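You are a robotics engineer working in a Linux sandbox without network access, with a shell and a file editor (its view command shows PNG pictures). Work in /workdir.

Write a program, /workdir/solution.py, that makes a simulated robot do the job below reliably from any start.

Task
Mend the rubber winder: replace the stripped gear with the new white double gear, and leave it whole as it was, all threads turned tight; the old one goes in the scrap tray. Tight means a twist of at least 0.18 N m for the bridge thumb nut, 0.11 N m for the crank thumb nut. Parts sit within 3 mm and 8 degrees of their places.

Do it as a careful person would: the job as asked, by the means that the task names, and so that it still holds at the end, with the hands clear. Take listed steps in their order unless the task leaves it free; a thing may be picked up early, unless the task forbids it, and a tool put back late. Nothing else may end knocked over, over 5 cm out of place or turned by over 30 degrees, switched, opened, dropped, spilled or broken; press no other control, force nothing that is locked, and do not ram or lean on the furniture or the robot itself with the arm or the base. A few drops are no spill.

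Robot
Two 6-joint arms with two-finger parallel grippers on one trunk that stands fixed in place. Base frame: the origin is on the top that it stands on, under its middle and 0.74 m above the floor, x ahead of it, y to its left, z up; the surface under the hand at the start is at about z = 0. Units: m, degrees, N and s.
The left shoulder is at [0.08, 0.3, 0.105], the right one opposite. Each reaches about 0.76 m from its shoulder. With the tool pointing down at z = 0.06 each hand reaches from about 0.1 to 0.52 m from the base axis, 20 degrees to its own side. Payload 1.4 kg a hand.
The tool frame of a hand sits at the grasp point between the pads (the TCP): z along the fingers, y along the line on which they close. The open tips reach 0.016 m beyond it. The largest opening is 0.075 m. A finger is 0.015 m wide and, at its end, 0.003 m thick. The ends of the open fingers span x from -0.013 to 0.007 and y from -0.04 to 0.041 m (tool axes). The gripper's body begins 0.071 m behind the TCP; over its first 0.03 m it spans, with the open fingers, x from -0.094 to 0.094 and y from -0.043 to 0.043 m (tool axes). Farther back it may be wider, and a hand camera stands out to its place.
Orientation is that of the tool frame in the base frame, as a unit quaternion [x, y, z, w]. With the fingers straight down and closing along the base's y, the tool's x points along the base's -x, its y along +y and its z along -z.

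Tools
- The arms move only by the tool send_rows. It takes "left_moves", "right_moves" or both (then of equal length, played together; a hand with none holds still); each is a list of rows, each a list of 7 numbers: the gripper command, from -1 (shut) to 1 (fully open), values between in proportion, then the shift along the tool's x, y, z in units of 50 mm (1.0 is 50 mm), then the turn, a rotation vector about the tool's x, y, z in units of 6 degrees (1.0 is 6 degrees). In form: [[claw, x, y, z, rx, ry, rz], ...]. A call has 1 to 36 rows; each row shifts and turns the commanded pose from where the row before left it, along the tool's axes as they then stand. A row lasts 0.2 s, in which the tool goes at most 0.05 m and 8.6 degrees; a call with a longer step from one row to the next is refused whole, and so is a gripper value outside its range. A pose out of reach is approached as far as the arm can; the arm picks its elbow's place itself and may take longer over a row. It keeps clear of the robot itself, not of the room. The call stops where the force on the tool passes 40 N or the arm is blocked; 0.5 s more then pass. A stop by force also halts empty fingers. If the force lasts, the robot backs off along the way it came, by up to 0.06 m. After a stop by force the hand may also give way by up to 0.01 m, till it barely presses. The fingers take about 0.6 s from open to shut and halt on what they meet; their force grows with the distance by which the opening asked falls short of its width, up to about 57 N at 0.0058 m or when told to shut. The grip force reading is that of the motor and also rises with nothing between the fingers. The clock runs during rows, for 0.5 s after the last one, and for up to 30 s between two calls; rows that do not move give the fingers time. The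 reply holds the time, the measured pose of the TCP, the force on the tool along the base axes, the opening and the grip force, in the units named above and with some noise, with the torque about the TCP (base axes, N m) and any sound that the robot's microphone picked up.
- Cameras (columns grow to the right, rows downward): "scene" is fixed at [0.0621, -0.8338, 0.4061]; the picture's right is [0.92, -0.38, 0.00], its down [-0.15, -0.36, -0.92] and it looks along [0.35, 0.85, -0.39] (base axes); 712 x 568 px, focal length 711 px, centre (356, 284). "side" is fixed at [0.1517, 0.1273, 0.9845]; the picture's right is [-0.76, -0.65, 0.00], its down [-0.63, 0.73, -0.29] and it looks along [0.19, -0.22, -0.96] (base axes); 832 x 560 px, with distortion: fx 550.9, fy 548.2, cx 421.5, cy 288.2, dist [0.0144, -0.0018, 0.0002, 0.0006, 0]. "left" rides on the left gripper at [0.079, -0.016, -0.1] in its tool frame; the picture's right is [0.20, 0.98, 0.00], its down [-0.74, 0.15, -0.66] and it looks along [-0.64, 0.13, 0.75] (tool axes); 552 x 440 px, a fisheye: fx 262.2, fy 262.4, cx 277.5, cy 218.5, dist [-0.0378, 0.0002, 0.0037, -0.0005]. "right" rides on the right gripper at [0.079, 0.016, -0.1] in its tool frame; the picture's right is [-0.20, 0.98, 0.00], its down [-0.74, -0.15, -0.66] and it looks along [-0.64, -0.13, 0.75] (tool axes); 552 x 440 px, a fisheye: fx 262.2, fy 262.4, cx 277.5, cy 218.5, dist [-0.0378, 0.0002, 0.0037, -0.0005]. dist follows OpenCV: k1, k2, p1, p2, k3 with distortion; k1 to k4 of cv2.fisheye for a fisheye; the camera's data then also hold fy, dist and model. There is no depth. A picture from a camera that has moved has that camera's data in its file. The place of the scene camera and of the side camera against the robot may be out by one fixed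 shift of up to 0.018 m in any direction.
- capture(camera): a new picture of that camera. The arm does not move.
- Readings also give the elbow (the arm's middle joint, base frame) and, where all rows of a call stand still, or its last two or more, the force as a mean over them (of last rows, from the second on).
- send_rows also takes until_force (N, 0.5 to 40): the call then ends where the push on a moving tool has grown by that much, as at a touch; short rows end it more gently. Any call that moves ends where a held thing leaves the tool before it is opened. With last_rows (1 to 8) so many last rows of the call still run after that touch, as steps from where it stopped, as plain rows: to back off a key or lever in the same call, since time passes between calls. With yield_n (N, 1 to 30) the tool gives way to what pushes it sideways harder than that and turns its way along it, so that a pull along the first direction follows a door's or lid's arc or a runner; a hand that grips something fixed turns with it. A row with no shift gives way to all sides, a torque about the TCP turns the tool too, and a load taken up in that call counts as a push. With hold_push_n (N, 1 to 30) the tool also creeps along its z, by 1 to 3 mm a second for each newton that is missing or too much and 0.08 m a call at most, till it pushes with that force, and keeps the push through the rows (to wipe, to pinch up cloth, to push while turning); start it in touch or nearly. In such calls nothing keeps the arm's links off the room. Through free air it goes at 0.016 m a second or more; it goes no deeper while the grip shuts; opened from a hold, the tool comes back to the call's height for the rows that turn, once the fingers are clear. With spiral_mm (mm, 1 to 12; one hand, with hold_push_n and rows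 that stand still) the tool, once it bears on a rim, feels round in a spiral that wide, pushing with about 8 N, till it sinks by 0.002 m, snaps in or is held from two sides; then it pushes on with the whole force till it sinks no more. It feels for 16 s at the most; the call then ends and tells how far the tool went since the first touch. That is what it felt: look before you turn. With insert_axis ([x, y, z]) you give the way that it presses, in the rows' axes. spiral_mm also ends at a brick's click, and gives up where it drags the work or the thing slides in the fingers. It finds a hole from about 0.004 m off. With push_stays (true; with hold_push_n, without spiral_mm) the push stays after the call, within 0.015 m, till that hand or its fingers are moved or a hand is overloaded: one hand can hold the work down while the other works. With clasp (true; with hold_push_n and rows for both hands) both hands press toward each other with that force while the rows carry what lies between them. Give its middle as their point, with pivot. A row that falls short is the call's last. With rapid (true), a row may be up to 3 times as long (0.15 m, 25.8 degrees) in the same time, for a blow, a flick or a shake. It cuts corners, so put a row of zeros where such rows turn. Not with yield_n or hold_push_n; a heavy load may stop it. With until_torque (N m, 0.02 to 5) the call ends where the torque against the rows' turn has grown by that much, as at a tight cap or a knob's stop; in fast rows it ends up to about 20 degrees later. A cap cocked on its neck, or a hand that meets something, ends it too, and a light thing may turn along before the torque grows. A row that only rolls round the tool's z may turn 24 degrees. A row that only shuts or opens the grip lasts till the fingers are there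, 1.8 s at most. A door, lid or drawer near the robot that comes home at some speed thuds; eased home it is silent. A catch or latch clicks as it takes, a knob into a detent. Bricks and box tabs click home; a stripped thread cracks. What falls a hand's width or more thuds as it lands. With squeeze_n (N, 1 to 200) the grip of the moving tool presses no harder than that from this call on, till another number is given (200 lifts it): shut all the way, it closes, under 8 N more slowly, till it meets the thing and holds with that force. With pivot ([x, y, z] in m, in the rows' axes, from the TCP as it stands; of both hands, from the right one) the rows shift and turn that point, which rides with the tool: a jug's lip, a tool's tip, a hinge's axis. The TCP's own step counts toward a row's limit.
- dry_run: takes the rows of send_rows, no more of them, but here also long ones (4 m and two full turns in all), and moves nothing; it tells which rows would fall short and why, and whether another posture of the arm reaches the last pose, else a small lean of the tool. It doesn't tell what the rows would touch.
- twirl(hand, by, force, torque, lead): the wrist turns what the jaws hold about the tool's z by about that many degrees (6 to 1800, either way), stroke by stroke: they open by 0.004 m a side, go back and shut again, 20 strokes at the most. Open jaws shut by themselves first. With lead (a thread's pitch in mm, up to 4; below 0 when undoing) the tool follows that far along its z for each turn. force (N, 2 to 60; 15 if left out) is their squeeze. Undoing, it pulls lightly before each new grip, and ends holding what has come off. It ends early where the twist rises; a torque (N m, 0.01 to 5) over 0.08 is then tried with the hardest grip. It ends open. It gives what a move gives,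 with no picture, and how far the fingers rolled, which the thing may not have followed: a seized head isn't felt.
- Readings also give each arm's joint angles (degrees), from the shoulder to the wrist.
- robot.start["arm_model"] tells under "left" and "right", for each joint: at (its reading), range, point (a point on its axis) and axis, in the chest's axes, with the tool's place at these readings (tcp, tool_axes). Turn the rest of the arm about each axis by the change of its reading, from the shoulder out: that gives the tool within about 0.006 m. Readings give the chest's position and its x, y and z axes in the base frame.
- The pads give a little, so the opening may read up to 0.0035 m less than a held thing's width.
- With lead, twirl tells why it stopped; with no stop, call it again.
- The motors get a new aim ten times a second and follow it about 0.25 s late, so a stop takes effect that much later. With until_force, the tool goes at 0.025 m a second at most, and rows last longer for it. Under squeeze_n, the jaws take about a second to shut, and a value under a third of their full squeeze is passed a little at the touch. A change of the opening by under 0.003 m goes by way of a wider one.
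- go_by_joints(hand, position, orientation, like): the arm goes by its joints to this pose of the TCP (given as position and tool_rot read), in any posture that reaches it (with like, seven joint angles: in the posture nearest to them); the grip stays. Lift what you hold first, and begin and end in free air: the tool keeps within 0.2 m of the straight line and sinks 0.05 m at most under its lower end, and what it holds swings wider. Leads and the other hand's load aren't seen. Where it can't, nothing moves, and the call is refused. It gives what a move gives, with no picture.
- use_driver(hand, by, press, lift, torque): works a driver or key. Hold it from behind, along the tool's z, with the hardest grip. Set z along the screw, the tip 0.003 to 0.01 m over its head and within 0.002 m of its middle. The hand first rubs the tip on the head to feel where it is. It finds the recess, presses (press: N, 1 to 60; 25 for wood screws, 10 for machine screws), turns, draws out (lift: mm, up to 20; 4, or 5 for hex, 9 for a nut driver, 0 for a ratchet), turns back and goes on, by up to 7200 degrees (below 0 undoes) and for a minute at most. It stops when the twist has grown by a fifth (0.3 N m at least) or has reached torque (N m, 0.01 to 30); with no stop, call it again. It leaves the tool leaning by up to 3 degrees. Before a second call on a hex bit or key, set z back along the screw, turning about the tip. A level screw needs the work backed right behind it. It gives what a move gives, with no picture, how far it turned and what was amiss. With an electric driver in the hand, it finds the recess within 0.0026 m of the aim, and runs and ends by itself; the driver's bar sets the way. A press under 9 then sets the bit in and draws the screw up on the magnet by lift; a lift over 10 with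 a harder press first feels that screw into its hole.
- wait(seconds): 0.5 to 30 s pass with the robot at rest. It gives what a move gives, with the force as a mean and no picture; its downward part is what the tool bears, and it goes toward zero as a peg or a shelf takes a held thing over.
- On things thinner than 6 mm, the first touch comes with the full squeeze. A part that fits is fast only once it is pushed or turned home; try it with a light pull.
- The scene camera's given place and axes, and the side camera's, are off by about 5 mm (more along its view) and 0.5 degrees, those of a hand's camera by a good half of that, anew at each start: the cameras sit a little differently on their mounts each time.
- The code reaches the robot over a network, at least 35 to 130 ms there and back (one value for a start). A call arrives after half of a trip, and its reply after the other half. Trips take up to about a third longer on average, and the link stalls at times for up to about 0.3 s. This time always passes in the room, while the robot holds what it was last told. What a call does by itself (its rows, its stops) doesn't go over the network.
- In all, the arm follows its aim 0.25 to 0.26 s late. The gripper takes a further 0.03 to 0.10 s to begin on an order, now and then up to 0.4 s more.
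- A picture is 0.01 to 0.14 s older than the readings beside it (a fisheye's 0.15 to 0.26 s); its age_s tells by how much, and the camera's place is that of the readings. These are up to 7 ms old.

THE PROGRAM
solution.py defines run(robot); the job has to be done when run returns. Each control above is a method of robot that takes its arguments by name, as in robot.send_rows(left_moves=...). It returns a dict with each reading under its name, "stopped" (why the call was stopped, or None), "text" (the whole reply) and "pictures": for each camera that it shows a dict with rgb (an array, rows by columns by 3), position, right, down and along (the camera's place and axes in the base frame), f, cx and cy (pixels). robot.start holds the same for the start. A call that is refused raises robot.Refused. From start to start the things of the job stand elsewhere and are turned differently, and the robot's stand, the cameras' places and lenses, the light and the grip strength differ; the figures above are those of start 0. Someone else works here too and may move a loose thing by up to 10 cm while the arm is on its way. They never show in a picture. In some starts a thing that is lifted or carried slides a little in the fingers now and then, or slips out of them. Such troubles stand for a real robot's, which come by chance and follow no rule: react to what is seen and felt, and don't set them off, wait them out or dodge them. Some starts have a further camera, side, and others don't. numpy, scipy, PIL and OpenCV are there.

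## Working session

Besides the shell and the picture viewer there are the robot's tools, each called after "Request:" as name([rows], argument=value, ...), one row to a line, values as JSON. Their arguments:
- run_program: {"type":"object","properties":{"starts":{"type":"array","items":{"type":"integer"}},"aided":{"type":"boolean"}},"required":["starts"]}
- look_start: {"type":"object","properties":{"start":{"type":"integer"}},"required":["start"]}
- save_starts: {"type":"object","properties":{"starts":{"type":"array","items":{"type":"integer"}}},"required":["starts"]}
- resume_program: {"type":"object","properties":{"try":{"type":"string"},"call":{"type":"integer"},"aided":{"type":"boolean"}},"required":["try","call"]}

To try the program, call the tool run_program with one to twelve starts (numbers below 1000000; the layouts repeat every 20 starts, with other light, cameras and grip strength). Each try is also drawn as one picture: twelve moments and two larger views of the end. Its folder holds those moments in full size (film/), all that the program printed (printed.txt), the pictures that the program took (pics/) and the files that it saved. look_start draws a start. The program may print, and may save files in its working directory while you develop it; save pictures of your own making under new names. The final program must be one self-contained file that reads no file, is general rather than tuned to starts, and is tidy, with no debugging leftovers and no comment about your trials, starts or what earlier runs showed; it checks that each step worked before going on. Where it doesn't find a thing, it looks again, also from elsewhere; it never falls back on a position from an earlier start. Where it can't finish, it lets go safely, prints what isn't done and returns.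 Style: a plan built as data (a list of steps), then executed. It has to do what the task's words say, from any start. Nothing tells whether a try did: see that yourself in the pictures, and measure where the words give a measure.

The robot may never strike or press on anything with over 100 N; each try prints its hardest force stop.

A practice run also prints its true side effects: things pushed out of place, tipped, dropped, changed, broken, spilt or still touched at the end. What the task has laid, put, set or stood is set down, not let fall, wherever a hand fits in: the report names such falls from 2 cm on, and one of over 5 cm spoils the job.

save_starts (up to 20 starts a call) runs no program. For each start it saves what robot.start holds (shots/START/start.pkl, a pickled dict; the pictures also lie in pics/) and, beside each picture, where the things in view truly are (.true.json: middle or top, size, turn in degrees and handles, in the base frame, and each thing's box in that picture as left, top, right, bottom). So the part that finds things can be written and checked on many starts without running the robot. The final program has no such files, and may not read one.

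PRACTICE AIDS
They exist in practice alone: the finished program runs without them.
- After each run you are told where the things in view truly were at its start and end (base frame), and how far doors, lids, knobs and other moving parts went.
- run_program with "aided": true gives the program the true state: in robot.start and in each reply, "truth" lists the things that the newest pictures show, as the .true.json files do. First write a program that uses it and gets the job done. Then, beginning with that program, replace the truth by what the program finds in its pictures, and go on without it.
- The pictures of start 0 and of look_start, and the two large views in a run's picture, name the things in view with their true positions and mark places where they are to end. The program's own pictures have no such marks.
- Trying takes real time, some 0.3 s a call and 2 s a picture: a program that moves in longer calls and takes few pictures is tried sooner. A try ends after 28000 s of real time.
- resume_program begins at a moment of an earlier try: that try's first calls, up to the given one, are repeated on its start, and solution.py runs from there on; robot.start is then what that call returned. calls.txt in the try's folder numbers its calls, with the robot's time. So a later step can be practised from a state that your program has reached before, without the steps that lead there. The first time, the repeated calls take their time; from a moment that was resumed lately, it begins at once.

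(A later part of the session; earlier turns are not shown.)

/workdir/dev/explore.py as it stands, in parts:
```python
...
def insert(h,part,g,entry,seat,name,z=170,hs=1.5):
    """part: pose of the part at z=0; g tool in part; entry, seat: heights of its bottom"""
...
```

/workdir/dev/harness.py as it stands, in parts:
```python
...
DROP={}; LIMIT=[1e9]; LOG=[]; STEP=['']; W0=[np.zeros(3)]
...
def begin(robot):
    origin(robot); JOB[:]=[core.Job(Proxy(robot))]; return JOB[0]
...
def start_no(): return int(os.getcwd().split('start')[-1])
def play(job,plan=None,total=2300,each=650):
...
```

```bash
cd /workdir; sed -n 14,26p src/d_hand.py; cat src/e_part.py src/f_bench.py
```

```text
        self.aim = self.reported
        self.claw = 1.0
        self.mount = inverse(self.reported) @ View(robot.start["pictures"][side]).reported
        self.base = np.eye(4)
        self.offsets = np.zeros(6)
        self.fixes = []
        self.sag = np.zeros(6)
        self.load, self.grasp, self.width = None, np.eye(4), 0.0

    def take(self, reply):
        def reading(name):
            return np.array(reply[f"{self.side}_{name}"])

# ---------------------------------------------------------------- the parts

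FINGERTIP = np.array([0, 0, TIP])
PLAY = 14
TURNS = (0, 30, -30, 60, -60, 90, -90)


class Part:
    """A thing on the table. `home` is its place at the start and `pose` where it is thought to be.

    Each of its `holds` is a height on its axis, its width there and how far the fingertips go past.
    The usual grip is at the first, with the tool at a yaw of `heading` to the part and leaning by `lean`;
    a turn by `period` (0: any turn) leaves that grip as it was. Going down onto the winder, the part's
    underside meets the first pin at the height `first` and a close fit at `snug`; where it sticks, it
    is rocked by `rock` degrees."""

    def __init__(self, name, shape, home=np.eye(4), holds=(), heading=0, lean=0, period=0, first=0, snug=0, rock=0, twist=0):
        self.name, self.shape, self.home, self.pose, self.lost = name, shape, home, home, False
        self.holds, self.heading, self.lean, self.period = holds, heading, lean, period
        self.first, self.snug, self.rock, self.twist = first, snug or first, rock, twist
        self.width = holds[0][1] if holds else 0

    @property
    def on_winder(self):
        off = self.pose[:3, 3] - self.home[:3, 3]
        return bool(self.first) and not self.lost and np.hypot(*off[:2]) < 6 and off[2] > -4 and tilt_of(self.pose) < 12

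    @property
    def middle(self):
        return apply(self.pose, self.shape.middle)

    def grip(self, spin, hold=None, lean=None):
        """A tool pose in the part's axes; if nothing else is asked, the usual grip nearest to the yaw `spin`."""
        if hold is None:
            hold, lean = self.holds[0], self.lean
            spin += wrap(self.heading - spin, self.period) if self.period else 0
        return tool_at(0, 0, hold[0], spin, lean) @ at(0, 0, hold[2] - TIP)

    def is_usual(self, grip):
        off = gap(self.grip(yaw_of(grip)) @ at(*FINGERTIP), grip @ at(*FINGERTIP))
        return np.linalg.norm(off[:3]) < 9.5 and np.degrees(np.linalg.norm(off[3:])) < 16

    def tool_for(self, grip, width):
        """The tool's pose for a grip, raised as far as the ground under the part asks."""
        tool, ground = self.pose @ grip, self.shape.lowest(self.pose)
        ground = min(ground, MAT_Z) if self.shape is BRIDGE else ground
        return raised(tool, max(0.0, ground + 0.8 - underside(tool, width + PLAY)))

    def grips(self, bearing):
        """The grips for the part as it lies, each with its hold: the usual ones, then those that let
        it be set most nearly upright."""
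        for turned in TURNS:
            yield self.grip(bearing + turned - yaw_of(self.pose)), self.holds[0]
        others = []
        for (rank, hold), spin, lean in product(enumerate(self.holds), range(0, 360, 10), range(-180, 180, 10)):
            grip = self.grip(spin, hold, lean)
            tool = self.pose @ grip
            effort = (2 * max(0, abs(lean) - 40) + 0.5 * (180 - tilt_of(tool)) + 150 * abs(tool[2, 1]) + 12 * rank
                      + 0.15 * abs(wrap(yaw_of(tool) - bearing)) + 25 * max(0.0, -tool[2, 0]))
            others.append((effort, grip, hold))
        yield from (each[1:] for each in sorted(others, key=lambda each: each[0]))


def make_parts():
    gear = dict(home=at(0, 10, 53), holds=[(14, 22.5, 4), (4, 63, 5)], heading=72, lean=8, period=36, first=91, rock=8)
    brass = dict(holds=[(9.5, 26, 6)], first=105, twist=0.33)
    parts = [Part("crank nut", thumb_nut(BLACK, 10.85), at(0, -30, 116), [(9.5, 22, 6)], first=132, twist=0.24),
             Part("left nut", thumb_nut(BRASS, 12.78), at(0, 76, 88.5), **brass),
             Part("right nut", thumb_nut(BRASS, 12.78), at(0, -78, 88.5), **brass),
             Part("crank", CRANK, at(0, -30, 89.7), [(11, 20, 2), (7, 20, 4)], 90, 17, 360, first=132, snug=111, rock=2.5),
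             Part("bridge", BRIDGE, at(0, -1, 83.5), [(2.5, 36, 8.5)], 90, 8, 360, first=132, snug=105, rock=0.5),
             Part("spacer", SPACER, at(0, 10, 73), [(5, 13.5, 2.5)], 70, 6, first=91),
             Part("drive gear", DRIVE_GEAR, at(0, -30, 53), [(22, 17, 2), (33, 15.5, 4), (46, 13, 4), (15, 63, 5)],
                  20, 15, 180, first=132, rock=8),
             Part("old gear", double_gear(TAN), **gear),
             Part("new gear", double_gear(WHITE), **gear),
             Part("tray", TRAY, at(-30, 330, MAT_Z), period=180),
             Part("frame", FRAME, period=360),
             Part("pegs", PEGS)]
    return {part.name: part for part in parts}

# ---------------------------------------------------------------- finding things

def reddish(rgb):
    red, green, blue = np.moveaxis(rgb, -1, 0)
    return (red > 1.7 * green) & (red > 1.5 * blue) & (green < 1.45 * blue + 8) & (red > 45)


def find_winder(view):
    """The grid square, as a shift, in which the red bridge and deck cover most red pixels."""
    pixels = np.argwhere(reddish(view.rgb)[::2, ::2])[:, ::-1] * 2.0
    sight = view.rays(pixels) @ view.pose[:3, :3].T
    sight = sight[sight[:, 2] < -0.4]
    shifts = combinations(np.arange(-8, 9), np.arange(-12, 13)) * GRID_STEP
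    covered = np.zeros((len(shifts), len(sight)), bool)
    for z, half_width in ((88.5, 18), (83.5, 18), (53, 31), (48, 31)):
        hits = view.pose[:2, 3] + sight[:, :2] * (z - view.pose[2, 3]) / sight[:, 2:]
        covered |= (np.abs(hits - shifts[:, None] - [0, -1]) < [half_width + 1, 91]).all(-1)
    counts = covered.sum(1)
    return shifts[counts.argmax()] if counts.max() > max(300, 0.6 * len(sight)) else None


class Bench:
    """What is known of the things on the mat, and the ways of finding them and getting round them."""
    LOOKOUTS = combinations([-90, 90], [-330, -200, -70, 70, 200, 330], [MAT_Z])
    CELLS = combinations(np.arange(-220, 200, 2), np.arange(-480, 460, 2), [MAT_Z]).reshape(210, 470, 3)
    ARM_FOOT = np.array([[x, y, 115.0] for radius in (24, 48, 72) for x, y in circle(radius)])

    def __init__(self, robot):
        self.right, self.left = Hand(robot, "right"), Hand(robot, "left")
        self.parts = make_parts()
        new_gear, crank = self.parts["new gear"], self.parts["crank"]
        new_gear.pose, new_gear.lost = at(-55, -160, MAT_Z), True
        crank.pose = shifted(crank.home, crank.home, [0, 0, 0, -2, 0, 0])
        self.views = []

    def lying(self, *but):
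        return [part for part in self.parts.values() if part not in (self.right.load, self.left.load, *but)]

    def obstacles(self, *but):
        """Points on all that stands about; a lost part counts where it was last."""
        return np.vstack([self.ARM_FOOT + self.right.foot, self.ARM_FOOT + self.left.foot]
                         + [apply(part.pose, part.shape.rims) for part in self.lying(*but)])

    def sight(self, view, part):
        """A picture with the bodies that may hide a part in it: first the fingers, then the rest."""
        others = [other for other in self.lying(part) if not other.lost and other.shape is not TRAY]
        return view, view.fingers + [body for other in others for body in other.shape.bodies(other.pose)]

    def look(self, hand):
        view = hand.look()
        if view.placed:
            self.views = self.views[-7:] + [view]
            if np.linalg.norm(hand.pose[:2, 3]) < 110:
                self.follow_winder(view)
        return view

    def travel(self, hand, goal, height):
        """Goes over all that is in the way to where lowering the shoulder by `height` leads to `goal`."""
        start, end, obstacles, joints = hand.pose, raised(goal, height), self.obstacles(), hand.joints
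        count = int(max(np.linalg.norm((end - start)[:2, 3]) / 24, abs(yaw_of(end) - yaw_of(start)) / 7,
                        abs(tilt_of(end) - tilt_of(start)) / 7, 1))
        poses = [between(start, end, k / count) for k in range(count + 1)]
        heights = []
        for pose in poses:
            near = obstacles[np.linalg.norm(obstacles[:, :2] - pose[:2, 3], axis=1) < 170 + 2 * (180 - tilt_of(pose))]
            rise = 0.0
            for _ in range(3):
                joints = hand.joints_for(raised(pose, rise), joints)
                tool = hand.pose_at(joints)
                sunk = MAT_Z + 10 - hand.load.shape.lowest(tool @ hand.grasp) if hand.load else 0.0
                rise += max(0.0, sunk, -headroom(near, hand.bodies(tool), 14))
            heights.append(pose[2, 3] + rise)
        heights = np.minimum(np.maximum.accumulate(heights), np.maximum.accumulate(heights[::-1])[::-1])
        heights = ndimage.maximum_filter1d(heights, 3)
        hand.hover(goal, height, *(raised(pose, z - pose[2, 3]) for pose, z in zip(poses, heights)))

    def peer(self, hand, place, turned=0, height=80):
        """Takes a picture past the open jaws from about `height` above a place."""
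        bearing, distance = hand.bearing(place)
        tool = at(*hand.foot[:2], place[2] + height, bearing) @ tool_at(np.clip(distance, 190, 420), 0, 0, turned)
        hand.jaw_rows(75)
        self.travel(hand, raised(tool, max(0.0, -headroom(self.obstacles(), hand.bodies(tool), 35))), 0)
        return self.look(hand)

    def match(self, view, part, pose, reach=4.0, swing=6):
        """The part's pose near the given one and at its height, or None if the picture does not show it."""
        swing *= bool(part.period) or tilt_of(pose) > 10
        spreads, reaches = [reach / 2, reach / 2, 0, 0, 0, swing / 2], [reach, reach, 0, 0, 0, swing]
        return self.judged([self.sight(view, part)], part, pose, at(*pose[:3, 3]), spreads, reaches)

    def match_on_pin(self, view, part, pose, reach=4.5):
        """Likewise for a part on its pin, whose height is in doubt."""
        pose, swing = at(*part.home[:2, 3], pose[2, 3], yaw_of(pose)), 6 * bool(part.period)
        spreads, reaches = [0.2, 0.2, 3, 1, 0.5, swing / 2], [0, 0, reach, 2 * (part.shape is CRANK), 0, swing]
        return self.judged([self.sight(view, part)], part, pose, pose, spreads, reaches)

    def judged(self, sights, part, *how, enough=0.4):
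        """Fits the part to the sights, and gives its pose if edges and colour bear that out."""
        pose, shares = part.shape.fit(sights, *how)
        colours = [part.shape.coloured(*sight, pose) for sight in sights]
        colour = max((each for each in colours if each is not None), default=1.0)
        share = np.sort(shares)[-2:].min()
        self.right.note("match", part=part.name, at=pose, score=share, colour=colour)
        return pose if share > enough and colour > 0.5 or share > 0.6 and colour > 0.15 else None

    def follow_winder(self, view):
        """The winder stands loose: where it has been pushed, all places on it move along."""
        winder = self.parts["frame"]
        pose = self.match(view, winder, winder.pose, 2.4, 1)
        if pose is not None and (np.abs(gap(winder.pose, pose)[[0, 1, 5]]) > [0.7, 1.6, 0.007]).any():
            shift, winder.pose = pose @ inverse(winder.pose), pose
            self.right.note("say", text=f"WINDER {pose[:2, 3]} {yaw_of(pose):.2f}")
            for part in self.parts.values():
                part.pose = shift @ part.pose if part.on_winder else part.pose
                part.home = shift @ part.home

    def traces(self, view, part):
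        """Maps over the table of the edges in a picture that nothing known accounts for, which count most
        near the part's colour: those in the open, how much is in the open, and those on known things."""
        eye, known = view.pose[:3, 3], np.zeros(view.rgb.shape[:2], np.uint8)
        for other in [each for each in self.lying() if not each.lost] + [Part("mat", MAT)]:
            points = apply(other.pose, other.shape.edges(*self.sight(view, other), other.pose)[0])
            known[tuple(np.round(view.project(points)).astype(int).T[::-1])] = 1
        strange = (np.linalg.norm(view.slopes, axis=(0, 3)) > 0.022) & (cv2.dilate(known, np.ones((7, 7))) == 0)
        coloured = ndimage.uniform_filter(part.shape.colour(view.rgb / view.grey).astype(np.float32), 5)
        points = self.CELLS + UP * min(part.shape.middle[2], 12)
        pixels = view.project(points)
        seen = view.inside(pixels) & (np.linalg.norm(points - eye, axis=-1) < 2.0 * eye[2])
        seen[seen] = in_sight(points[seen], eye, view.fingers, 3.0)
        bare = seen.copy()
        bare[seen] = in_sight(points[seen], eye, self.sight(view, part)[1][2:], 1.0)
        weights = view.sample(strange * np.minimum(0.1 + 3 * coloured, 1), pixels)
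        return [ndimage.gaussian_filter(each * 1.0, 0.33 * part.shape.radius, mode="constant")
                for each in (weights * bare, bare, weights * (seen & ~bare))]

    def sightings(self, part, looks):
        """Places where the part may be, each with a merit, from pictures and their traces."""
        def peaks(merits):
            tops = (merits > 0.03) & (merits == ndimage.maximum_filter(merits, int(part.shape.radius / 2) + 3))
            return zip(merits[tops], self.CELLS[tops] + UP * lift)

        lift = min(part.shape.middle[2], 12)
        edges, bare, _ = np.sum([traces for _, traces in looks], axis=0)
        found = list(peaks(edges / (bare + 0.3)))
        for view, traces in looks:
            eye, bodies = view.pose[:3, 3], self.sight(view, part)[1][2:]
            for merit, place in peaks(0.4 * traces[2]):
                spans = [span(eye, place - eye, faces, 1.0) for faces in bodies]
                first = min([enters for enters, leaves in spans if 0 < enters < leaves] + [1.0])
                found.append((merit, eye + (place - eye) * (first + lift / (place - eye)[2])))
        return found

    def inspect(self, hand, part, guess):
        """Looks at a place from three sides, and gives the part's pose there, however it lies, or None."""
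        part.pose = at(*guess - part.shape.middle)
        views = [self.peer(hand, guess, turned) for turned in (60, 0, -60)]
        sights = [self.sight(view, part) for view in views if view.placed]
        return self.locate(sights, part, guess) if len(sights) > 1 else None

    def locate(self, sights, part, guess):
        shape, fits, anyhow = part.shape, [], [2, 2, 2, 6, 6, 6]
        ground = MAT_Z if guess[0] > -125 and abs(guess[1]) < 415 else 0.0
        for pose in shape.tumble(sights, guess, ground):
            pose = shape.fit(sights, pose, pose @ at(*shape.middle), anyhow)[0]
            if part.rock > 5:
                pose = shape.fit(sights, pose, pose, [1, 1, 1, 2, 2, 90], [0, 0, 0, 0, 0, 90])[0]
            fits.append(shape.fit(sights, pose, pose @ at(*shape.middle), anyhow, [1.6, 1.6, 1.6, 0, 0, 0]))
        pose = max(fits, key=lambda fit: fit[1].sum() * (shape.lowest(fit[0]) > ground - 2.5))[0]
        if shape in (SPACER, BRIDGE, TRAY) and tilt_of(pose) > 90:
            pose = shifted(pose, pose @ at(*shape.middle), [0, 0, 0, 0, 180, 0])
        if tilt_of(pose) < (20 if shape.radius < 16 else 5) and abs(pose[2, 3] - MAT_Z) < 3.5:
            pose, anyhow = at(*pose[:2, 3], MAT_Z, yaw_of(pose)), [2, 2, 0, 0, 0, 3]
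        aloft = shape.lowest(pose) > ground + 3
        pose = self.judged(sights, part, pose, pose @ at(*shape.middle), anyhow,
                           enough=0.6 if aloft and shape.radius < 16 else 0.42)
        if pose is None or shape.lowest(pose) < ground - 2.5:
            return None
        middle = apply(pose, shape.middle)
        taken = any(np.linalg.norm(other.middle - middle) < 7 for other in self.lying(part) if other.holds and not other.lost)
        return None if taken else pose

    def seek(self, hand, part):
        """Looks for a part from one place after another, beginning where it was last."""
        last, part.lost, tried, looks = part.pose, True, [], []
        near = np.r_[part.middle[:2], MAT_Z]
        on_pin = part.first and np.linalg.norm((last - part.home)[:2, 3]) < 25
        pin = [(0.4, apply(raised(part.home, 8), part.shape.middle))] if on_pin else []
        lookouts = [place for place in self.LOOKOUTS if hand.bearing(place)[1] < 560]
        for place in [near] + sorted(lookouts, key=lambda place: np.linalg.norm(place - near)):
            for turned in (-50, 50):
                view = self.peer(hand, place, turned, 130)
                looks.append((view, self.traces(view, part)))
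            found = pin + self.sightings(part, looks)
            for _ in range(2):
                found = [each for each in found if all(np.linalg.norm(each[1] - other) > 16 for other in tried)]
                if found:
                    tried.append(max(found, key=lambda each: each[0] / (200 + np.linalg.norm(each[1] - near)))[1])
                    self.right.note("say", text=f"INSPECT {part.name} {tried[-1]} of {[(round(m, 2), *p.round()) for m, p in sorted(found, key=lambda e: -e[0])[:4]]}".replace("np.float64", ""))
                    pose = self.inspect(hand, part, tried[-1])
                    if pose is not None:
                        part.pose, part.lost, self.views = pose, False, []
                        return
        raise Trouble(f"the {part.name} is not to be found")

    def take_stock(self, hand):
        """Seeks each loose part that the last pictures should have shown in its place but did not."""
        for part in self.lying():
            if part.holds and not part.on_winder and not part.lost:
                views = [view for view in self.views if np.linalg.norm(view.pose[:3, 3] - part.middle) < 270
                         and view.shows(apply(part.pose, part.shape.flesh), self.sight(view, part)[1]).mean() > 0.7]
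                if views and all(self.match(view, part, part.pose) is None for view in views[-2:]):
                    self.right.note("say", text=f"MISSING {part.name}")
                    self.seek(hand, part)
```

```bash
cd /workdir; cat src/g_handling.py
```

```text
# ---------------------------------------------------------------- handling things

class Handling(Bench):
    """Picking up, setting down and sliding onto pins."""
    HOVER = 16

    def __init__(self, robot):
        super().__init__(robot)
        self.reserved = []

    def grip_for(self, hand, part):
        """The handiest grip that the arm reaches and that touches nothing, with the part's width there."""
        bearing, obstacles = hand.bearing(part.middle)[0], self.obstacles(part)
        grip = part.grip((part.heading or bearing) - yaw_of(part.pose))
        if part.on_winder and abs(wrap(yaw_of(part.pose @ grip) - bearing)) < 110:
            return grip, part.width
        own = apply(part.pose, part.shape.rims)
        for margin in (4, 1):
            for grip, (_, width, depth) in part.grips(bearing):
                tool = part.pose @ grip
                if tilt_of(tool) > 133 and abs(tool[2, 1]) < 0.21:
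                    lifted = part.tool_for(grip, width)
                    bodies = hand.gripper(lifted, width + PLAY)
                    if ((lifted - tool)[2, 3] < depth + 1 and headroom(own, bodies, 0.3) > 0
                            and hand.reaches(lifted) and headroom(obstacles, bodies, margin) > 0):
                        return grip, width
        part.lost = True
        raise Trouble(f"the {part.name} cannot be gripped where it lies")

    def reach_for(self, hand, part, grip, width):
        """Brings the open jaws round a part."""
        hand.width = width
        hand.jaw_rows(width + PLAY)
        self.travel(hand, part.tool_for(grip, width), self.HOVER)
        for _ in range(4):
            view = self.look(hand)
            pose = self.match(view, part, part.pose, *((1.6, 3 * max(2, part.rock)) if part.on_winder else ()))
            if pose is None:
                part.lost = True
                raise Trouble(f"the {part.name} is not where it was")
            part.pose = pose
            if hand.line_up(part.tool_for(grip, width), FINGERTIP, self.HOVER, 1.2):
                break
        hand.lower(part.tool_for(grip, width), FINGERTIP, 0.7, 1.5)

    def close_on(self, hand, part):
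        hand.grip()
        if not -4.5 < hand.opening - hand.width < 2.5:
            part.lost = True
            raise Trouble(f"the jaws missed the {part.name}")
        view, across = hand.look(), hand.pose[:3, 1]
        pose = at(*across * (across @ (hand.pose - part.pose)[:3, 3])) @ part.pose
        part.pose, shares = part.shape.fit([self.sight(view, part)], pose, at(*pose[:3, 3], yaw_of(hand.pose)),
                                           [0.7, 0.3, 0, 0.5, 0.7, 2 * bool(part.period)], [1.6, 0, 0, 0, 0, 0])
        hand.note("match", part=part.name, at=part.pose, score=shares[0], colour=None)
        hand.load, hand.grasp = part, inverse(hand.pose) @ part.pose

    def check_grasp(self, hand):
        """Looks at the held part, and follows it if it has slid or swung between the pads."""
        part, view = hand.load, hand.look()
        how = [(view, view.fingers)], hand.held, at(*apply(hand.pose, [0, 0, 8]), yaw_of(hand.pose))
        part.pose, (best,) = part.shape.fit(*how, [0.2, 0.2, 0, 0.3, 0.4, 0.5 * bool(part.period)])
        kept, kept_share = part.pose, best
        for reaches, enough in (([5, 0, 10, 0, 6, 0], 0.88), ([2.4, 0, 2.4, 0, 35, 0], 0.55)):
            if best < enough:
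                pose, (share,) = part.shape.fit(*how, [1.5, 0.3, 2, 0.7, 5, bool(part.period)], reaches)
                if share > max(best + 0.1, 0.35):
                    part.pose, best = pose, share
        hand.note("grasp", part=part.name, was=hand.held, kept=kept, slid=part.pose, scores=(kept_share, best))
        hand.grasp = inverse(hand.pose) @ part.pose
        return view

    def lift(self, hand):
        part, start = hand.load, hand.pose
        clear = part.first + 4 if part.on_winder else part.pose[2, 3] + 16
        for extra in (5, 12, 20):
            hand.go(raised(start, max(0, clear - (start @ hand.grasp)[2, 3]) + extra), step=6)
            self.check_grasp(hand)
            if part.pose[2, 3] > clear:
                return
        raise Trouble(f"the {part.name} does not come free")

    def fetch(self, hand, part):
        """Ends with the part in the usual grip, clear of what it stood on. One that has gone astray
        is sought, and one that has fallen over is first stood up."""
        for _ in range(5):
            if hand.load is not part:
                if part.lost:
                    self.seek(hand, part)
                self.reach_for(hand, part, *self.grip_for(hand, part))
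                self.close_on(hand, part)
            self.lift(hand)
            if hand.width == part.width and part.is_usual(inverse(hand.grasp)):
                return
            self.stand_up(hand)
        raise Trouble(f"the {part.name} cannot be stood up")

    def stand_up(self, hand):
        """Sets the held part on the mat as nearly upright as the hand can lean."""
        part, tool = hand.load, inverse(hand.grasp)
        axis = np.cross(tool[:3, 2], -UP)
        for lean in range(46, 0, -4):
            excess = np.radians(max(0, 180 - tilt_of(tool) - lean))
            attitude = frame(turn(axis * excess / (np.linalg.norm(axis) + 1e-9)), [0, 0, 0])
            if underside(attitude @ tool, hand.opening) > min(part.shape.lowest(attitude), apply(attitude @ tool, FINGERTIP)[2]) - 3:
                break
        hand.note("say", text=f"STAND UP lean {lean} rel {180 - tilt_of(tool):.0f} left {tilt_of(attitude):.0f}")
        self.set_down(hand, self.free_spot(hand, part, hand.grasp, attitude))

    def free_spot(self, hand, part, grasp, attitude=np.eye(4)):
        """The nearest place on the mat where the part can be set down and picked up again.
        What the left hand reaches is kept for the old gear."""
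        obstacles, here = np.vstack([self.obstacles(part), *self.reserved]), hand.pose[:2, 3]
        near, far = (200, 410) if part.name == "old gear" else (450, np.inf)
        places = [place for place in sorted(MAT_POINTS, key=lambda place: np.linalg.norm(place[:2] - here))
                  if 200 < hand.bearing(place)[1] < 380 and near < self.left.bearing(place)[1] < far]
        for margin, turned, place in product((24, 12), (0, 45, -45, 90, -90), places):
            bearing = hand.bearing(place)[0]
            pose = at(*place, bearing + turned - yaw_of(attitude @ inverse(grasp))) @ attitude
            pose = raised(pose, MAT_Z - part.shape.lowest(pose))
            rims, tool = apply(pose, part.shape.rims), pose @ inverse(grasp)
            if (abs(wrap(part.heading + yaw_of(pose) - bearing, part.period or 1)) < 100
                    and rims[:, 0].min() > -135 and np.abs(rims[:, 1]).max() < 420 and hand.bearing(rims.T)[1].max() < 430
                    and headroom(obstacles, part.shape.bodies(pose), margin) > 0
                    and headroom(obstacles, hand.gripper(tool, hand.width + PLAY), 12) > 0 and hand.reaches(tool)):
                return pose
        raise Trouble(f"there is no room for the {part.name}")

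    def turned_for(self, hand, pose, yaw, period=0):
        """The pose turned about its z, by whole periods, to bring the holding tool nearest to `yaw`."""
        turned = wrap(yaw - yaw_of(pose @ inverse(hand.grasp)))
        return pose @ at(0, 0, 0, turned - wrap(turned, period) if period else turned)

    def turned_clear(self, hand, pose):
        """The pose of a round part, turned so that the holding hand touches nothing."""
        obstacles, bearing = self.obstacles(), hand.bearing(pose[:3, 3])[0]
        return max((self.turned_for(hand, pose, bearing + turned) for turned in TURNS), key=lambda pose: headroom(
            obstacles, hand.gripper(pose @ inverse(hand.grasp), hand.width + PLAY), 8) > 0)

    def let_go(self, hand):
        """Opens the jaws, lifts them off and looks at how the part stands."""
        hand.load.pose, hand.load, self.views = hand.held, None, []
        hand.grip(hand.width + 12)
        hand.go(raised(hand.pose, self.HOVER + 6), step=6)
        return self.look(hand)

    def set_down(self, hand, pose):
        """Lowers the held part till it bears, and lets go. If it does not stay so, it counts as lost."""
        part = hand.load
        self.travel(hand, pose @ inverse(hand.grasp), 26)
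        self.check_grasp(hand)
        goal, point = pose @ inverse(hand.grasp), apply(hand.grasp, part.shape.middle)
        goal = raised(goal, max(0.0, MAT_Z - underside(goal, hand.opening)))
        hand.line_up(goal, point, 26, 3, 4)
        left = hand.lower(goal, point, 4, 2.5)
        hand.note("seat", part=part.name, off=gap(pose, hand.held))
        if left > 5:
            self.reserved.append(apply(pose, part.shape.rims))
            raise Trouble(f"something is in the way of the {part.name}")
        view = self.let_go(hand)
        found = self.match(view, part, at(*part.pose[:2, 3], pose[2, 3], yaw_of(part.pose))) if tilt_of(pose) < 20 else None
        part.pose, part.lost = (part.pose, True) if found is None else (found, False)

    def work_down(self, hand, aim, height, radii):
        """Stirs the held part round `aim`, in one circle after another, till it is below `height`."""
        for radius in radii:
            hand.note("probe", part=hand.load.name, off=gap(aim, hand.held))
            if hand.held[2, 3] < height:
                break
            hand.stir(aim, radius, hand.load.rock)
        return hand.held[2, 3] < height

    def thread(self, hand, seat, first, snug):
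        """Brings the held part over a pin that ends at the height `first` and fits closely from `snug`
        on, and slides it down to the pose `seat`."""
        part = hand.load
        entry, height = raised(seat, snug - seat[2, 3]), first - snug + 9
        self.travel(hand, entry @ inverse(hand.grasp), height)
        for _ in range(5):
            self.check_grasp(hand)
            goal, point = entry @ inverse(hand.grasp), hand.grasp[:3, 3]
            if hand.line_up(goal, point, height, 0.55, 0.5 if part.shape is BRIDGE else 1.5):
                break
        hand.lower(goal, point, 7)
        self.check_grasp(hand)
        for x, y in [(1, 1), (1, -1), (-1, 1), (1, 1), (1, -1), (-1, -1)] * (part.shape is CRANK):
            hand.note("probe", part=part.name, off=gap(entry, hand.held))
            if hand.held[2, 3] > snug - 2.5:
                hand.coax(entry, np.array([x, y, 0]) / np.sqrt(2))
        if self.work_down(hand, raised(entry, -7), snug - 3, (0.8, 1.5, 2.2, 3.2, 4.5, 6.0)):
            hand.go(raised(seat, -2) @ inverse(hand.grasp), step=4)
            self.work_down(hand, raised(seat, -3), seat[2, 3] + 2, (0.5, 0.5, 1.0))
        view = self.check_grasp(hand)
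        if part.pose[2, 3] > snug - 3:
            self.follow_winder(view)
            raise Trouble(f"the {part.name} does not go onto its pin")
```

```bash
cd /workdir; cat src/h_job.py; cat dev/harness.py
```

```text
# ---------------------------------------------------------------- the job

class Job(Handling):
    """The steps of the plan. Each one raises Trouble unless it has seen or felt that it worked,
    and may then be begun again."""
    THREAD = 6.0

    def __init__(self, robot):
        super().__init__(robot)
        self.trestles = None

    def survey(self, part):
        """Finds the winder on the mat's grid, where the camera sits on the hand, and a loose part."""
        hand = self.right
        if not hand.fixes:
            self.find_origin(hand)
            self.set_mount(hand, ((-60, -200), (20, -250), (60, -170)))
        self.seek(hand, part)

    def find_origin(self, hand):
        hand.go(tool_at(*hand.pose[:2, 3], 190))
        for place in ((255, -200), (230, -120), (250, -280), (300, -200)):
            hand.go(tool_at(*place, 190, 0, 8))
            view = hand.picture()
            view.pose = view.fit_to_mat(at(-330, 170, 0) @ view.pose, inverse(hand.mount)[:3, 3])
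            shift = None if view.pose is None else find_winder(view)
            if shift is not None:
                pose = at(*-shift, 0) @ view.pose
                hand.base = at(*(pose @ inverse(hand.mount) - hand.pose)[:2, 3], 0)
                hand.fixes.append((hand.joints, pose))
                hand.calibrate()
                self.left.base = hand.base
                return
        raise Trouble("the winder is not to be seen")

    def find_square(self, hand):
        """The mat's grid repeats, so the things on it must tell over which square the other hand is."""
        hand.go(tool_at(*hand.pose[:2, 3], 180))
        for place in np.array([[-20, 300], [10, 250], [-50, 230]]):
            hand.go(tool_at(*place, 180, hand.bearing(place)[0], 8))
            view = hand.look()
            if view.placed:
                shift = at(*self.square_in(view), 0)
                hand.fixes = [(hand.joints, inverse(shift) @ view.pose)]
                return hand.calibrate()
        raise Trouble("the mat is not to be seen")

    def square_in(self, view):
        things = [Part("mat", MAT), self.parts["tray"], self.parts["frame"], self.parts["bridge"]]
        return max(combinations(*[around(GRID_STEP, GRID_STEP)] * 2), key=lambda shift: sum(
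            part.shape.fit([(view, view.fingers)], at(*shift, 0) @ part.pose, np.eye(4), [1, 1, 0, 0, 0, 0])[1][0] for part in things))

    def set_mount(self, hand, places):
        shifts = []
        for place in places:
            self.travel(hand, tool_at(*place, 90, hand.bearing(np.array(place))[0]), 0)
            shifts.append(fit_mount(hand.look(), hand.mount, hand.opening)[0][:3, 3])
        hand.mount = frame(hand.mount[:3, :3], np.median(shifts, 0))
        hand.calibrate()

    def put_aside(self, hand, pose):
        part = hand.load
        self.set_down(hand, pose)
        if part.lost:
            raise Trouble(f"the {part.name} does not stand as it was put")

    def park(self, part):
        hand = self.right
        self.fetch(hand, part)
        self.put_aside(hand, self.free_spot(hand, part, hand.grasp))

    def trestle_for(self, nut):
        """The place on the mat where a bridge nut is to carry one end of the bridge."""
        if self.trestles is None:
            bridge = self.parts["bridge"]
            self.trestles = self.free_spot(self.right, bridge, inverse(bridge.grip(0)))
            self.reserved.append(apply(raised(self.trestles, 14), BRIDGE.rims))
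        return self.trestles @ at(0, 50 * np.sign(nut.home[1, 3]), 0)

    def make_trestle(self, nut):
        hand = self.right
        self.fetch(hand, nut)
        self.put_aside(hand, self.turned_clear(hand, self.trestle_for(nut)))

    def park_on_trestles(self, part):
        """Lays the thin bridge on its nuts, where the jaws get a good hold of it again."""
        hand, nuts = self.right, [self.parts["left nut"], self.parts["right nut"]]
        for nut in nuts:
            if hand.load is not part and np.linalg.norm((nut.pose - self.trestle_for(nut))[:3, 3]) > 10:
                self.make_trestle(nut)
        self.fetch(hand, part)
        left, right = (nut.pose[:3, 3] for nut in nuts)
        self.put_aside(hand, at(*(left + right) / 2 + 14 * UP, np.degrees(np.arctan2(*(left - right)[:2] * [-1, 1]))))

    def park_on_peg(self, part):
        """Sets the crank, which cannot stand alone, on its rest."""
        hand, rest = self.right, at(-30, 170, MAT_Z)
        self.fetch(hand, part)
        self.thread(hand, rest, 21, 21)
        found = self.match(self.let_go(hand), part, rest, 3.2)
        if found is None:
            part.lost = True
            raise Trouble(f"the {part.name} is not on its rest")
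        part.pose = found

    def put_on(self, part):
        """Slides a part down its pin to its place; a nut, to where its thread begins."""
        hand, gear = self.right, self.parts["drive gear"]
        if part.shape is CRANK and hand.load is None:
            found = self.match(self.peer(hand, gear.middle, 0, 90), gear, gear.pose, 0.8, 24)
            gear.pose = gear.pose if found is None else found
        self.fetch(hand, part)
        seat = self.turned_for(hand, part.home, part.heading or hand.bearing(part.home[:3, 3])[0], part.period)
        seat = raised(seat, self.THREAD if part.twist else 0)
        key = wrap(yaw_of(gear.pose) - yaw_of(seat), 90) if part.shape is CRANK else 0
        self.thread(hand, seat @ at(0, 0, 0, key), part.first, part.snug)
        if abs(key) > 2:
            hand.go(seat @ inverse(hand.grasp), step=4)
        view = self.let_go(hand)
        found = self.match_on_pin(view, part, raised(part.pose, (seat - part.pose)[2, 3]))
        if found is None or found[2, 3] > seat[2, 3] + 2:
            part.lost = True
            raise Trouble(f"the {part.name} does not sit in its place")
        part.pose = raised(found, (seat - found)[2, 3])

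    def scrap(self, part):
        """The left hand lays a part in the tray."""
        hand, tray = self.left, self.parts["tray"]
        if not hand.fixes:
            self.withdraw(self.right)
            self.find_square(hand)
            self.set_mount(hand, ((-60, 400), (40, 380), (40, 250)))
        if hand.load is None:
            self.find_tray(hand, self.peer(hand, tray.middle, 0, 130))
        self.fetch(hand, part)
        self.put_aside(hand, self.turned_for(hand, raised(tray.pose, 4), hand.bearing(tray.middle)[0]))
        self.find_tray(hand, self.peer(hand, tray.middle, 0, 130))
        if (np.abs(apply(inverse(tray.pose) @ part.pose, part.shape.rims)) > [46, 61, 30]).any():
            raise Trouble(f"the {part.name} is not in the tray")

    def find_tray(self, hand, view):
        tray = self.parts["tray"]
        found = self.match(view, tray, tray.pose, 6, 6)
        if found is None:
            self.seek(hand, tray)
        else:
            tray.pose = found

    def withdraw(self, hand):
        """Takes a hand clear of the work, to its own side."""
        place = hand.foot + at(0, 0, 0, 20 if hand is self.left else -20)[:3, 0] * 260
        self.travel(hand, tool_at(*place[:2], 150), 0)

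    def stand_clear(self, _):
        for hand in (self.right, self.left):
            self.withdraw(hand)

    # ------------------------------------------------------------ nuts

    def sweep(self, hand, nut):
        """The widest range of yaws through which the open jaws can turn round a nut."""
        obstacles = self.obstacles(nut)
        obstacles = obstacles[obstacles[:, 2] > nut.home[2, 3] + 19]
        yaws = hand.bearing(nut.home[:3, 3])[0] + around(105, 5)
        runs = ndimage.label([headroom(obstacles, hand.gripper(at(*nut.home[:3, 3]) @ nut.grip(yaw), nut.width + 11), 2) > 0
                              for yaw in yaws])[0]
        yaws = yaws[runs == np.bincount(runs)[1:].argmax() + 1]
        return yaws[0], yaws[-1]

    def surround(self, hand, nut, yaw):
        self.reach_for(hand, nut, nut.grip(yaw - yaw_of(nut.pose)), nut.width)

    def swing_back(self, hand, nut, yaw):
        """Swings the open jaws round a nut to a yaw, and gives the tool's place for gripping it."""
        place = (nut.pose @ nut.grip(0))[:3, 3] + 1.5 * UP
        hand.send(hand.jaw_rows(nut.width + 11) + hand.swing_rows(place, yaw_of(hand.pose), yaw), rapid=True)
        return place

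    def spin(self, hand, nut, start, end, turns, squeezes):
        """Turns a nut in strokes from one yaw to the other. `squeezes` are how much narrower than the nut
        the jaws are set in the first stroke and in the others."""
        rise = (end - start) / 360
        for count in range(max(1, int(np.ceil(turns / abs(rise))))):
            place = self.swing_back(hand, nut, start)
            hand.send(hand.jaw_rows(nut.width - squeezes[count > 0]) + hand.swing_rows(place + rise * UP, start, end), rapid=True)
            nut.pose = raised(nut.pose, np.clip(rise, -self.height_of(nut), self.THREAD - self.height_of(nut)))
            hand.note("say", text=f"stroke {count} twist {hand.twist:.3f} gf {hand.reply['right_grip_force']}")
            if count % 3 == 0:
                hand.look()

    @staticmethod
    def height_of(nut):
        return (nut.pose - nut.home)[2, 3]

    def unscrew(self, nut):
        """Ends with the nut off its thread, in the hand."""
        hand = self.right
        if nut.lost:
            self.seek(hand, nut)
        if hand.load or not nut.on_winder:
            return
        low, high = self.sweep(hand, nut)
        self.surround(hand, nut, low)
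        turns = self.THREAD + 0.3 - self.height_of(nut)
        for _ in range(8):
            self.spin(hand, nut, low, high, turns, (5, 2.8))
            hand.grip(nut.width + PLAY)
            self.surround(hand, nut, (low + high) / 2)
            self.close_on(hand, nut)
            start = hand.pose
            for pull in (9, 15):
                hand.go(raised(start, pull), step=4)
                if hand.pose[2, 3] > start[2, 3] + 4:
                    return
            hand.load, turns = None, 0.5
        raise Trouble(f"the {nut.name} does not come off")

    def screw(self, nut):
        """Runs a nut down with a light grip, then turns it on in small steps till the twist is reached."""
        hand = self.right
        if nut.lost:
            self.seek(hand, nut)
        if hand.load or not nut.on_winder:
            self.put_on(nut)
        low, high = self.sweep(hand, nut)
        self.surround(hand, nut, high)
        self.spin(hand, nut, high, low, self.height_of(nut), (2.5, 2.5))
        for _ in range(3):
            place, yaw, twist = self.swing_back(hand, nut, high), high, 0.0
            hand.grip(None, 100 * nut.twist)
            while yaw > low + 5 and twist < nut.twist:
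                step = min(yaw - low, 3 if twist > 0.13 else 8)
                hand.send(hand.swing_rows(place, yaw, yaw - step, 30))
                yaw, twist = yaw - step, -hand.twist
                hand.note("say", text=f"tighten {yaw:.0f} {yaw_of(hand.pose):.1f} twist {hand.twist:.3f} gf {hand.reply['right_grip_force']}")
            hand.grip(nut.width + 12, 200)
            if twist >= nut.twist:
                break
        hand.go(raised(hand.pose, self.HOVER + 6), step=6)
        found = self.match_on_pin(self.look(hand), nut, raised(nut.home, 2.5))
        if found is None or twist < nut.twist or (found - nut.home)[2, 3] > 2:
            nut.pose, nut.lost = (nut.pose, True) if found is None else (found, False)
            raise Trouble(f"the {nut.name} is not down and tight")

    # ------------------------------------------------------------ when things go wrong

    def attempt(self, step, part, tries=6):
        """Does a step, beginning it again after trouble. True if it worked."""
        hand = self.left if step is Job.scrap else self.right
        for _ in range(tries):
            try:
                if hand.fixes and hand.load is None:
                    self.take_stock(self.right if step is not Job.scrap else hand)
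                step(self, part)
                return True
            except (Trouble, hand.robot.Refused) as trouble:
                print(f"Trouble: {trouble}.")
                hand.note("say", text=f"TROUBLE {trouble}")
                if hand.load is None:
                    with suppress(Trouble):
                        hand.grip(max(hand.opening, hand.width + PLAY), 200)
        return False

    def give_up(self):
        """Sets down what is held, and takes the hands clear."""
        for hand in (self.right, self.left):
            if hand.load:
                with suppress(Trouble):
                    self.lift(hand)
                    self.stand_up(hand)
            with suppress(Trouble):
                if hand.load:
                    self.let_go(hand)
                if hand.fixes:
                    self.withdraw(hand)


PLAN = [
    (Job.survey, "new gear"),
    (Job.unscrew, "crank nut"), (Job.park, "crank nut"),
    (Job.park_on_peg, "crank"),
    (Job.unscrew, "left nut"), (Job.make_trestle, "left nut"),
    (Job.unscrew, "right nut"), (Job.make_trestle, "right nut"),
    (Job.park_on_trestles, "bridge"),
    (Job.park, "spacer"),
    (Job.park, "drive gear"),
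    (Job.park, "old gear"),
    (Job.put_on, "new gear"),
    (Job.put_on, "drive gear"),
    (Job.put_on, "spacer"),
    (Job.put_on, "bridge"),
    (Job.put_on, "right nut"), (Job.screw, "right nut"),
    (Job.put_on, "left nut"), (Job.screw, "left nut"),
    (Job.put_on, "crank"),
    (Job.put_on, "crank nut"), (Job.screw, "crank nut"),
    (Job.scrap, "old gear"),
    (Job.stand_clear, "frame"),
]


def run(robot):
    job = Job(robot)
    for index, (step, name) in enumerate(PLAN):
        if not job.attempt(step, job.parts[name]):
            job.give_up()
            print("Not done:", "; ".join(f"{step.__name__.replace('_', ' ')}: {name}" for step, name in PLAN[index:]))
            return
    print("The winder is mended, and the stripped gear is in the scrap tray.")
"""practice harness: counts calls, logs, pickles the job between steps"""
import pickle,os,sys,glob,types,numpy as np,time,traceback
np.set_printoptions(precision=2,suppress=True,linewidth=200)
def load_core():
    m=types.ModuleType('core'); sys.modules['core']=m
    src=''.join(open(f).read() for f in sorted(glob.glob('/workdir/src/[a-z]_*.py')))
    open('core_used.py','w').write(src) if 'runs' in os.getcwd() else None
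    exec(compile(src,'core_used.py','exec'),m.__dict__); return m
core=load_core()
class Proxy:
    def __init__(s,robot,n=0): s._r=robot; s.n=n; s.start=robot.start; s.Refused=robot.Refused; s.t=0; s.truth=None; s.npic=0
    def __getattr__(s,k):
        if k.startswith('_'): raise AttributeError(k)
        f=getattr(s._r,k)
        def g(**kw):
            if k=='send_rows' and DROP and JOB:
                key=[x for x in kw if x.endswith('_moves')][0]; h=getattr(JOB[0],key[:-6]); rows=kw[key]
                if h.load and STEP[0] in DROP:
                    if DROP[STEP[0]]<len(rows):
                        i=max(1,DROP.pop(STEP[0])); op=min(1,(h.opening+9)/37.5-1)
                        rows=rows[:i]+[[op]+r[1:] for r in rows[i:i+2]]+[[op]+[0.0]*6]*2+[[-1.0]+[0.0]*6]*2
                        s.n+=1; r=f(**dict(kw,**{key:rows[-36:]})); r['stopped']='test drop'; s.t=r['t']; ev(s.n,'TEST DROP',h.load.name); return r
                    DROP[STEP[0]]-=len(rows)
            if s.t>LIMIT[0]: raise TimeoutError('practice limit')
            s.n+=1; r=f(**kw); s.t=r.get('t',s.t)
            if 'truth' in r: s.truth=r['truth']
            if k=='capture': s.pic=list(r['pictures'].values())[0]
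            txt=r.get('text','')
            if r.get('stopped') or any(w in txt for w in('hear','ound','thud','click','crack','out of reach')): ev('%d SAYS %s | %s'%(s.n,r.get('stopped'),[l for l in txt.split('\n') if any(w in l for w in('hear','ound','thud','click','crack','out of reach'))]))
            return r
        return g
    def __getstate__(s): return dict(n=s.n,t=s.t)
DROP={}; LIMIT=[1e9]; LOG=[]; STEP=['']; W0=[np.zeros(3)]
TN={'crank nut':'crank thumb nut','left nut':'bridge thumb nut','right nut':'bridge thumb nut','crank':'crank','bridge':'gear bridge','spacer':'spacer collar','drive gear':'drive gear','old gear':'stripped gear','new gear':'white double gear','tray':'scrap tray','frame':'winder frame','pegs':'-'}
def ev(*a):
    if 'runs' in os.getcwd():
        with open('events.txt','a') as f: print(*a,file=f)
def f1(v): return '['+' '.join('%.1f'%x for x in v)+']'
def brief(P): return '%s y%.1f t%.1f'%(f1(P[:3,3]),core.yaw_of(P),core.tilt_of(P))
def true_of(truth,name,near):
    c=[t for t in truth or [] if t['name']==TN[name] and 'centre' in t]
    if not c: return 'T?'
    t=min(c,key=lambda t:np.linalg.norm(np.array(t['centre'])*1e3+W0[0]-near)); p=np.array(t['centre'])*1e3+W0[0]
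    if name=='crank': a=np.radians(t['yaw']+90); p[:2]-=25.5*np.array([-np.sin(a),np.cos(a)])
    return 'T[%.0f %.0f %.1f] y%.0f t%d'%(p[0],p[1],p[2]-t['size'][2]*500,core.wrap(t['yaw']+90),t['tilt'])
D6=np.array([1,1,1,57.3,57.3,57.3])
def note(self,kind,**d):
    d.update(kind=kind,side=self.side,n=self.robot.n,t=self.robot.t,joints=self.joints,pose=self.pose,aim=self.aim,opening=self.opening,mount=self.mount,base=self.base,offsets=self.offsets,step=STEP[0],claw=self.claw,load=self.load and self.load.name,grasp=self.grasp,twist=self.twist)
    r=self.reply; d['F']=r.get(self.side+'_wrist_force'); d['Tq']=r.get(self.side+'_wrist_torque'); d['gf']=r.get(self.side+'_grip_force'); d['reported']=self.reported
    n=self.robot.n; truth=getattr(self.robot,'truth',None)
    if 'view' in d:
        d.pop('view'); d['pic']={k:v for k,v in self.robot.pic.items() if k!='rgb'}; d['truth']=truth
        if JOB: d['poses']={k:p.pose for k,p in JOB[0].parts.items()}; d['lost']=[k for k,p in JOB[0].parts.items() if p.lost]
        if d['fit'] is None: ev(n,'NO GRID',brief(self.pose))
        else:
            c=core.gap(self.pose,d['fit']@core.inverse(self.mount))*D6
            if np.abs(c).max()>3.5: ev(n,'big correction',f1(c))
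    elif kind=='match' and (d['part']!='frame' or d['score']<0.4): ev(n,'match',d['part'],brief(d['at']),'s%.2f c%s'%(d['score'],d['colour'] and round(d['colour'],2)),true_of(truth,d['part'],d['at'][:3,3]))
    elif kind=='grasp':
        g=core.inverse(d['was'])@d['slid']
        ev(n,'grasp',d['part'],brief(d['kept']),'s%.2f/%.2f'%d['scores'],'slid',f1(core.gap(d['was'],d['slid'])*D6),'op%.1f'%self.opening,true_of(truth,d['part'],d['kept'][:3,3]))
    elif kind in('probe','seat'): ev(n,kind,d['part'],f1(d['off']*D6),'F',d['F'])
    elif kind=='miss': ev(n,'   miss',f1(d['miss'][:2]),'%.1f'%np.degrees(d['miss'][5]),''.join('%d'%o for o in d['off']))
    elif kind=='say': ev(n,d['text'])
    LOG.append(d)
core.Hand.note=note; JOB=[]
def save(job,name):
    for h in (job.right,job.left): h.reply={k:v for k,v in h.reply.items() if k!='pictures'}
    shapes={k:p.shape for k,p in job.parts.items()}
    for p in job.parts.values(): p.shape=None
    views,job.views=job.views,[]
    pickle.dump(job,open('state_%d.pkl'%job.right.robot.n,'wb')); pickle.dump(LOG,open('log.pkl','wb')); job.views=views
    for k,p in job.parts.items(): p.shape=shapes[k]
    ev('== %s: call %d t %.0f cpu %.0f'%(name,job.right.robot.n,job.right.robot.t,time.process_time())); STEP[0]=name
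def origin(robot):
    c=[t['centre'] for t in robot.start.get('truth',[]) if t['name']=='winder frame']
    if c: W0[0]=-np.array([c[0][0],c[0][1],0])*1e3
def begin(robot):
    origin(robot); JOB[:]=[core.Job(Proxy(robot))]; return JOB[0]
def load(folder,n):
    job=pickle.load(open(glob.glob('/workdir/runs/%s/state_%d.pkl'%(folder,n))[0],'rb'))
    for k,p in core.make_parts().items():
        old=job.parts[k]; keep=old.pose,old.home; old.__dict__.update(p.__dict__); old.pose,old.home=keep
    return job
def resume(robot,folder,n):
    job=load(folder,n); p=Proxy(robot,n); origin(robot)
    job.right.robot=job.left.robot=p; JOB[:]=[job]
    for h in (job.right,job.left): h.take(robot.start) if h.side+'_position' in robot.start else 0
    return job
def err(h,G):
    return core.gap(G,h.pose)*D6
def start_no(): return int(os.getcwd().split('start')[-1])
def play(job,plan=None,total=2300,each=650):
    for step,name in plan or core.PLAN:
        STEP[0]='%s %s'%(step.__name__,name)
        LIMIT[0]=min(total,job.right.robot.t+each)
        try: ok=job.attempt(step,job.parts[name])
        except TimeoutError: save(job,'timeout '+STEP[0]); print('TIMEOUT',STEP[0],job.right.robot.t); return False
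        except Exception: ev('CRASH',traceback.format_exc()); save(job,'crash'); raise
        if not ok:
            save(job,'gave up '+STEP[0]); print('GAVE UP',STEP[0],job.right.robot.t); LIMIT[0]=1e9; job.give_up(); return False
        save(job,STEP[0])
    print('done',job.right.robot.t,'cpu',round(time.process_time())); return True
```

```bash
cd /workdir/dev; (timeout 560 python mock.py 0 1 > /tmp/m01.txt 2>&1 &) ; timeout 560 python mock.py 4 9 > /tmp/m49.txt 2>&1; sleep 5; tail -n 12 /tmp/m01.txt; tail -n 12 /tmp/m49.txt
```

```text
   grip bridge rel yaw 45 lean 8 usual True
   grip right nut rel yaw 60 lean 0 usual True
   grip crank rel yaw 39 lean 17 usual True
0 [-295. -130.] t 1212 calls 526 cpu 61 new gear(-82,-235,y-99) crank nut(79,-130,y-19) left nut(-110,99,y16) right nut(-112,-1,y128) bridge(-112,48,y-1) spacer(-1,-170,y-78) drive gear(-82,-140,y-23) old gear(-101,189,y-13)
   grip crank rel yaw 32 lean 17 usual True
   grip old gear rel yaw -30 lean 8 usual True
1 [-295. -230.] t 1223 calls 538 cpu 52 new gear(-27,-254,y36) crank nut(39,-170,y-24) left nut(5,-348,y-67) right nut(-88,-311,y1) bridge(-43,-329,y-111) spacer(-121,-71,y-28) drive gear(-92,-131,y6) old gear(-101,79,y-14)
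   NEAR park_on_peg crank 62 [10.8 -30.3 150.4] y90.2 t158.4 body 0 [ -2.89 -30.57 132.  ] 0.6
   grip new gear rel yaw -30 lean 0 usual True
   grip right nut rel yaw -30 lean 0 usual True
   grip crank rel yaw 34 lean 17 usual True
4 [-245. -130.] t 1231 calls 527 cpu 59 new gear(-108,-87,y-133) crank nut(109,-70,y-13) left nut(139,-141,y-42) right nut(39,-138,y-31) bridge(88,-140,y-92) spacer(-121,28,y-18) drive gear(19,-220,y-39) old gear(-101,119,y-12)
   grip crank rel yaw 44 lean 17 usual True
9 [-295.  -80.] t 1228 calls 522 cpu 57 new gear(-29,-157,y159) crank nut(69,-140,y-19) left nut(1,-266,y-60) right nut(-84,-213,y5) bridge(-42,-239,y-122) spacer(-122,29,y-38) drive gear(49,-210,y-41) old gear(-101,159,y-21)
```

```bash
cd /workdir; cat > solution.py <<'E'
import sys; sys.path.insert(0,'/workdir/dev')
from harness import *
DROPS={3:{'park crank nut':14,'park spacer':12},6:{'park_on_peg crank':22},7:{'make_trestle left nut':16,'park drive gear':34},8:{'park_on_trestles bridge':20},12:{'put_on new gear':20,'put_on right nut':18},13:{'put_on bridge':14,'put_on crank':14}}
def run(robot):
    DROP.update(DROPS.get(start_no()%20,{})); job=begin(robot); play(job,total=2100,each=560)
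E
rm -rf src_023; cp -r src src_023
```

```text
(no output)
```

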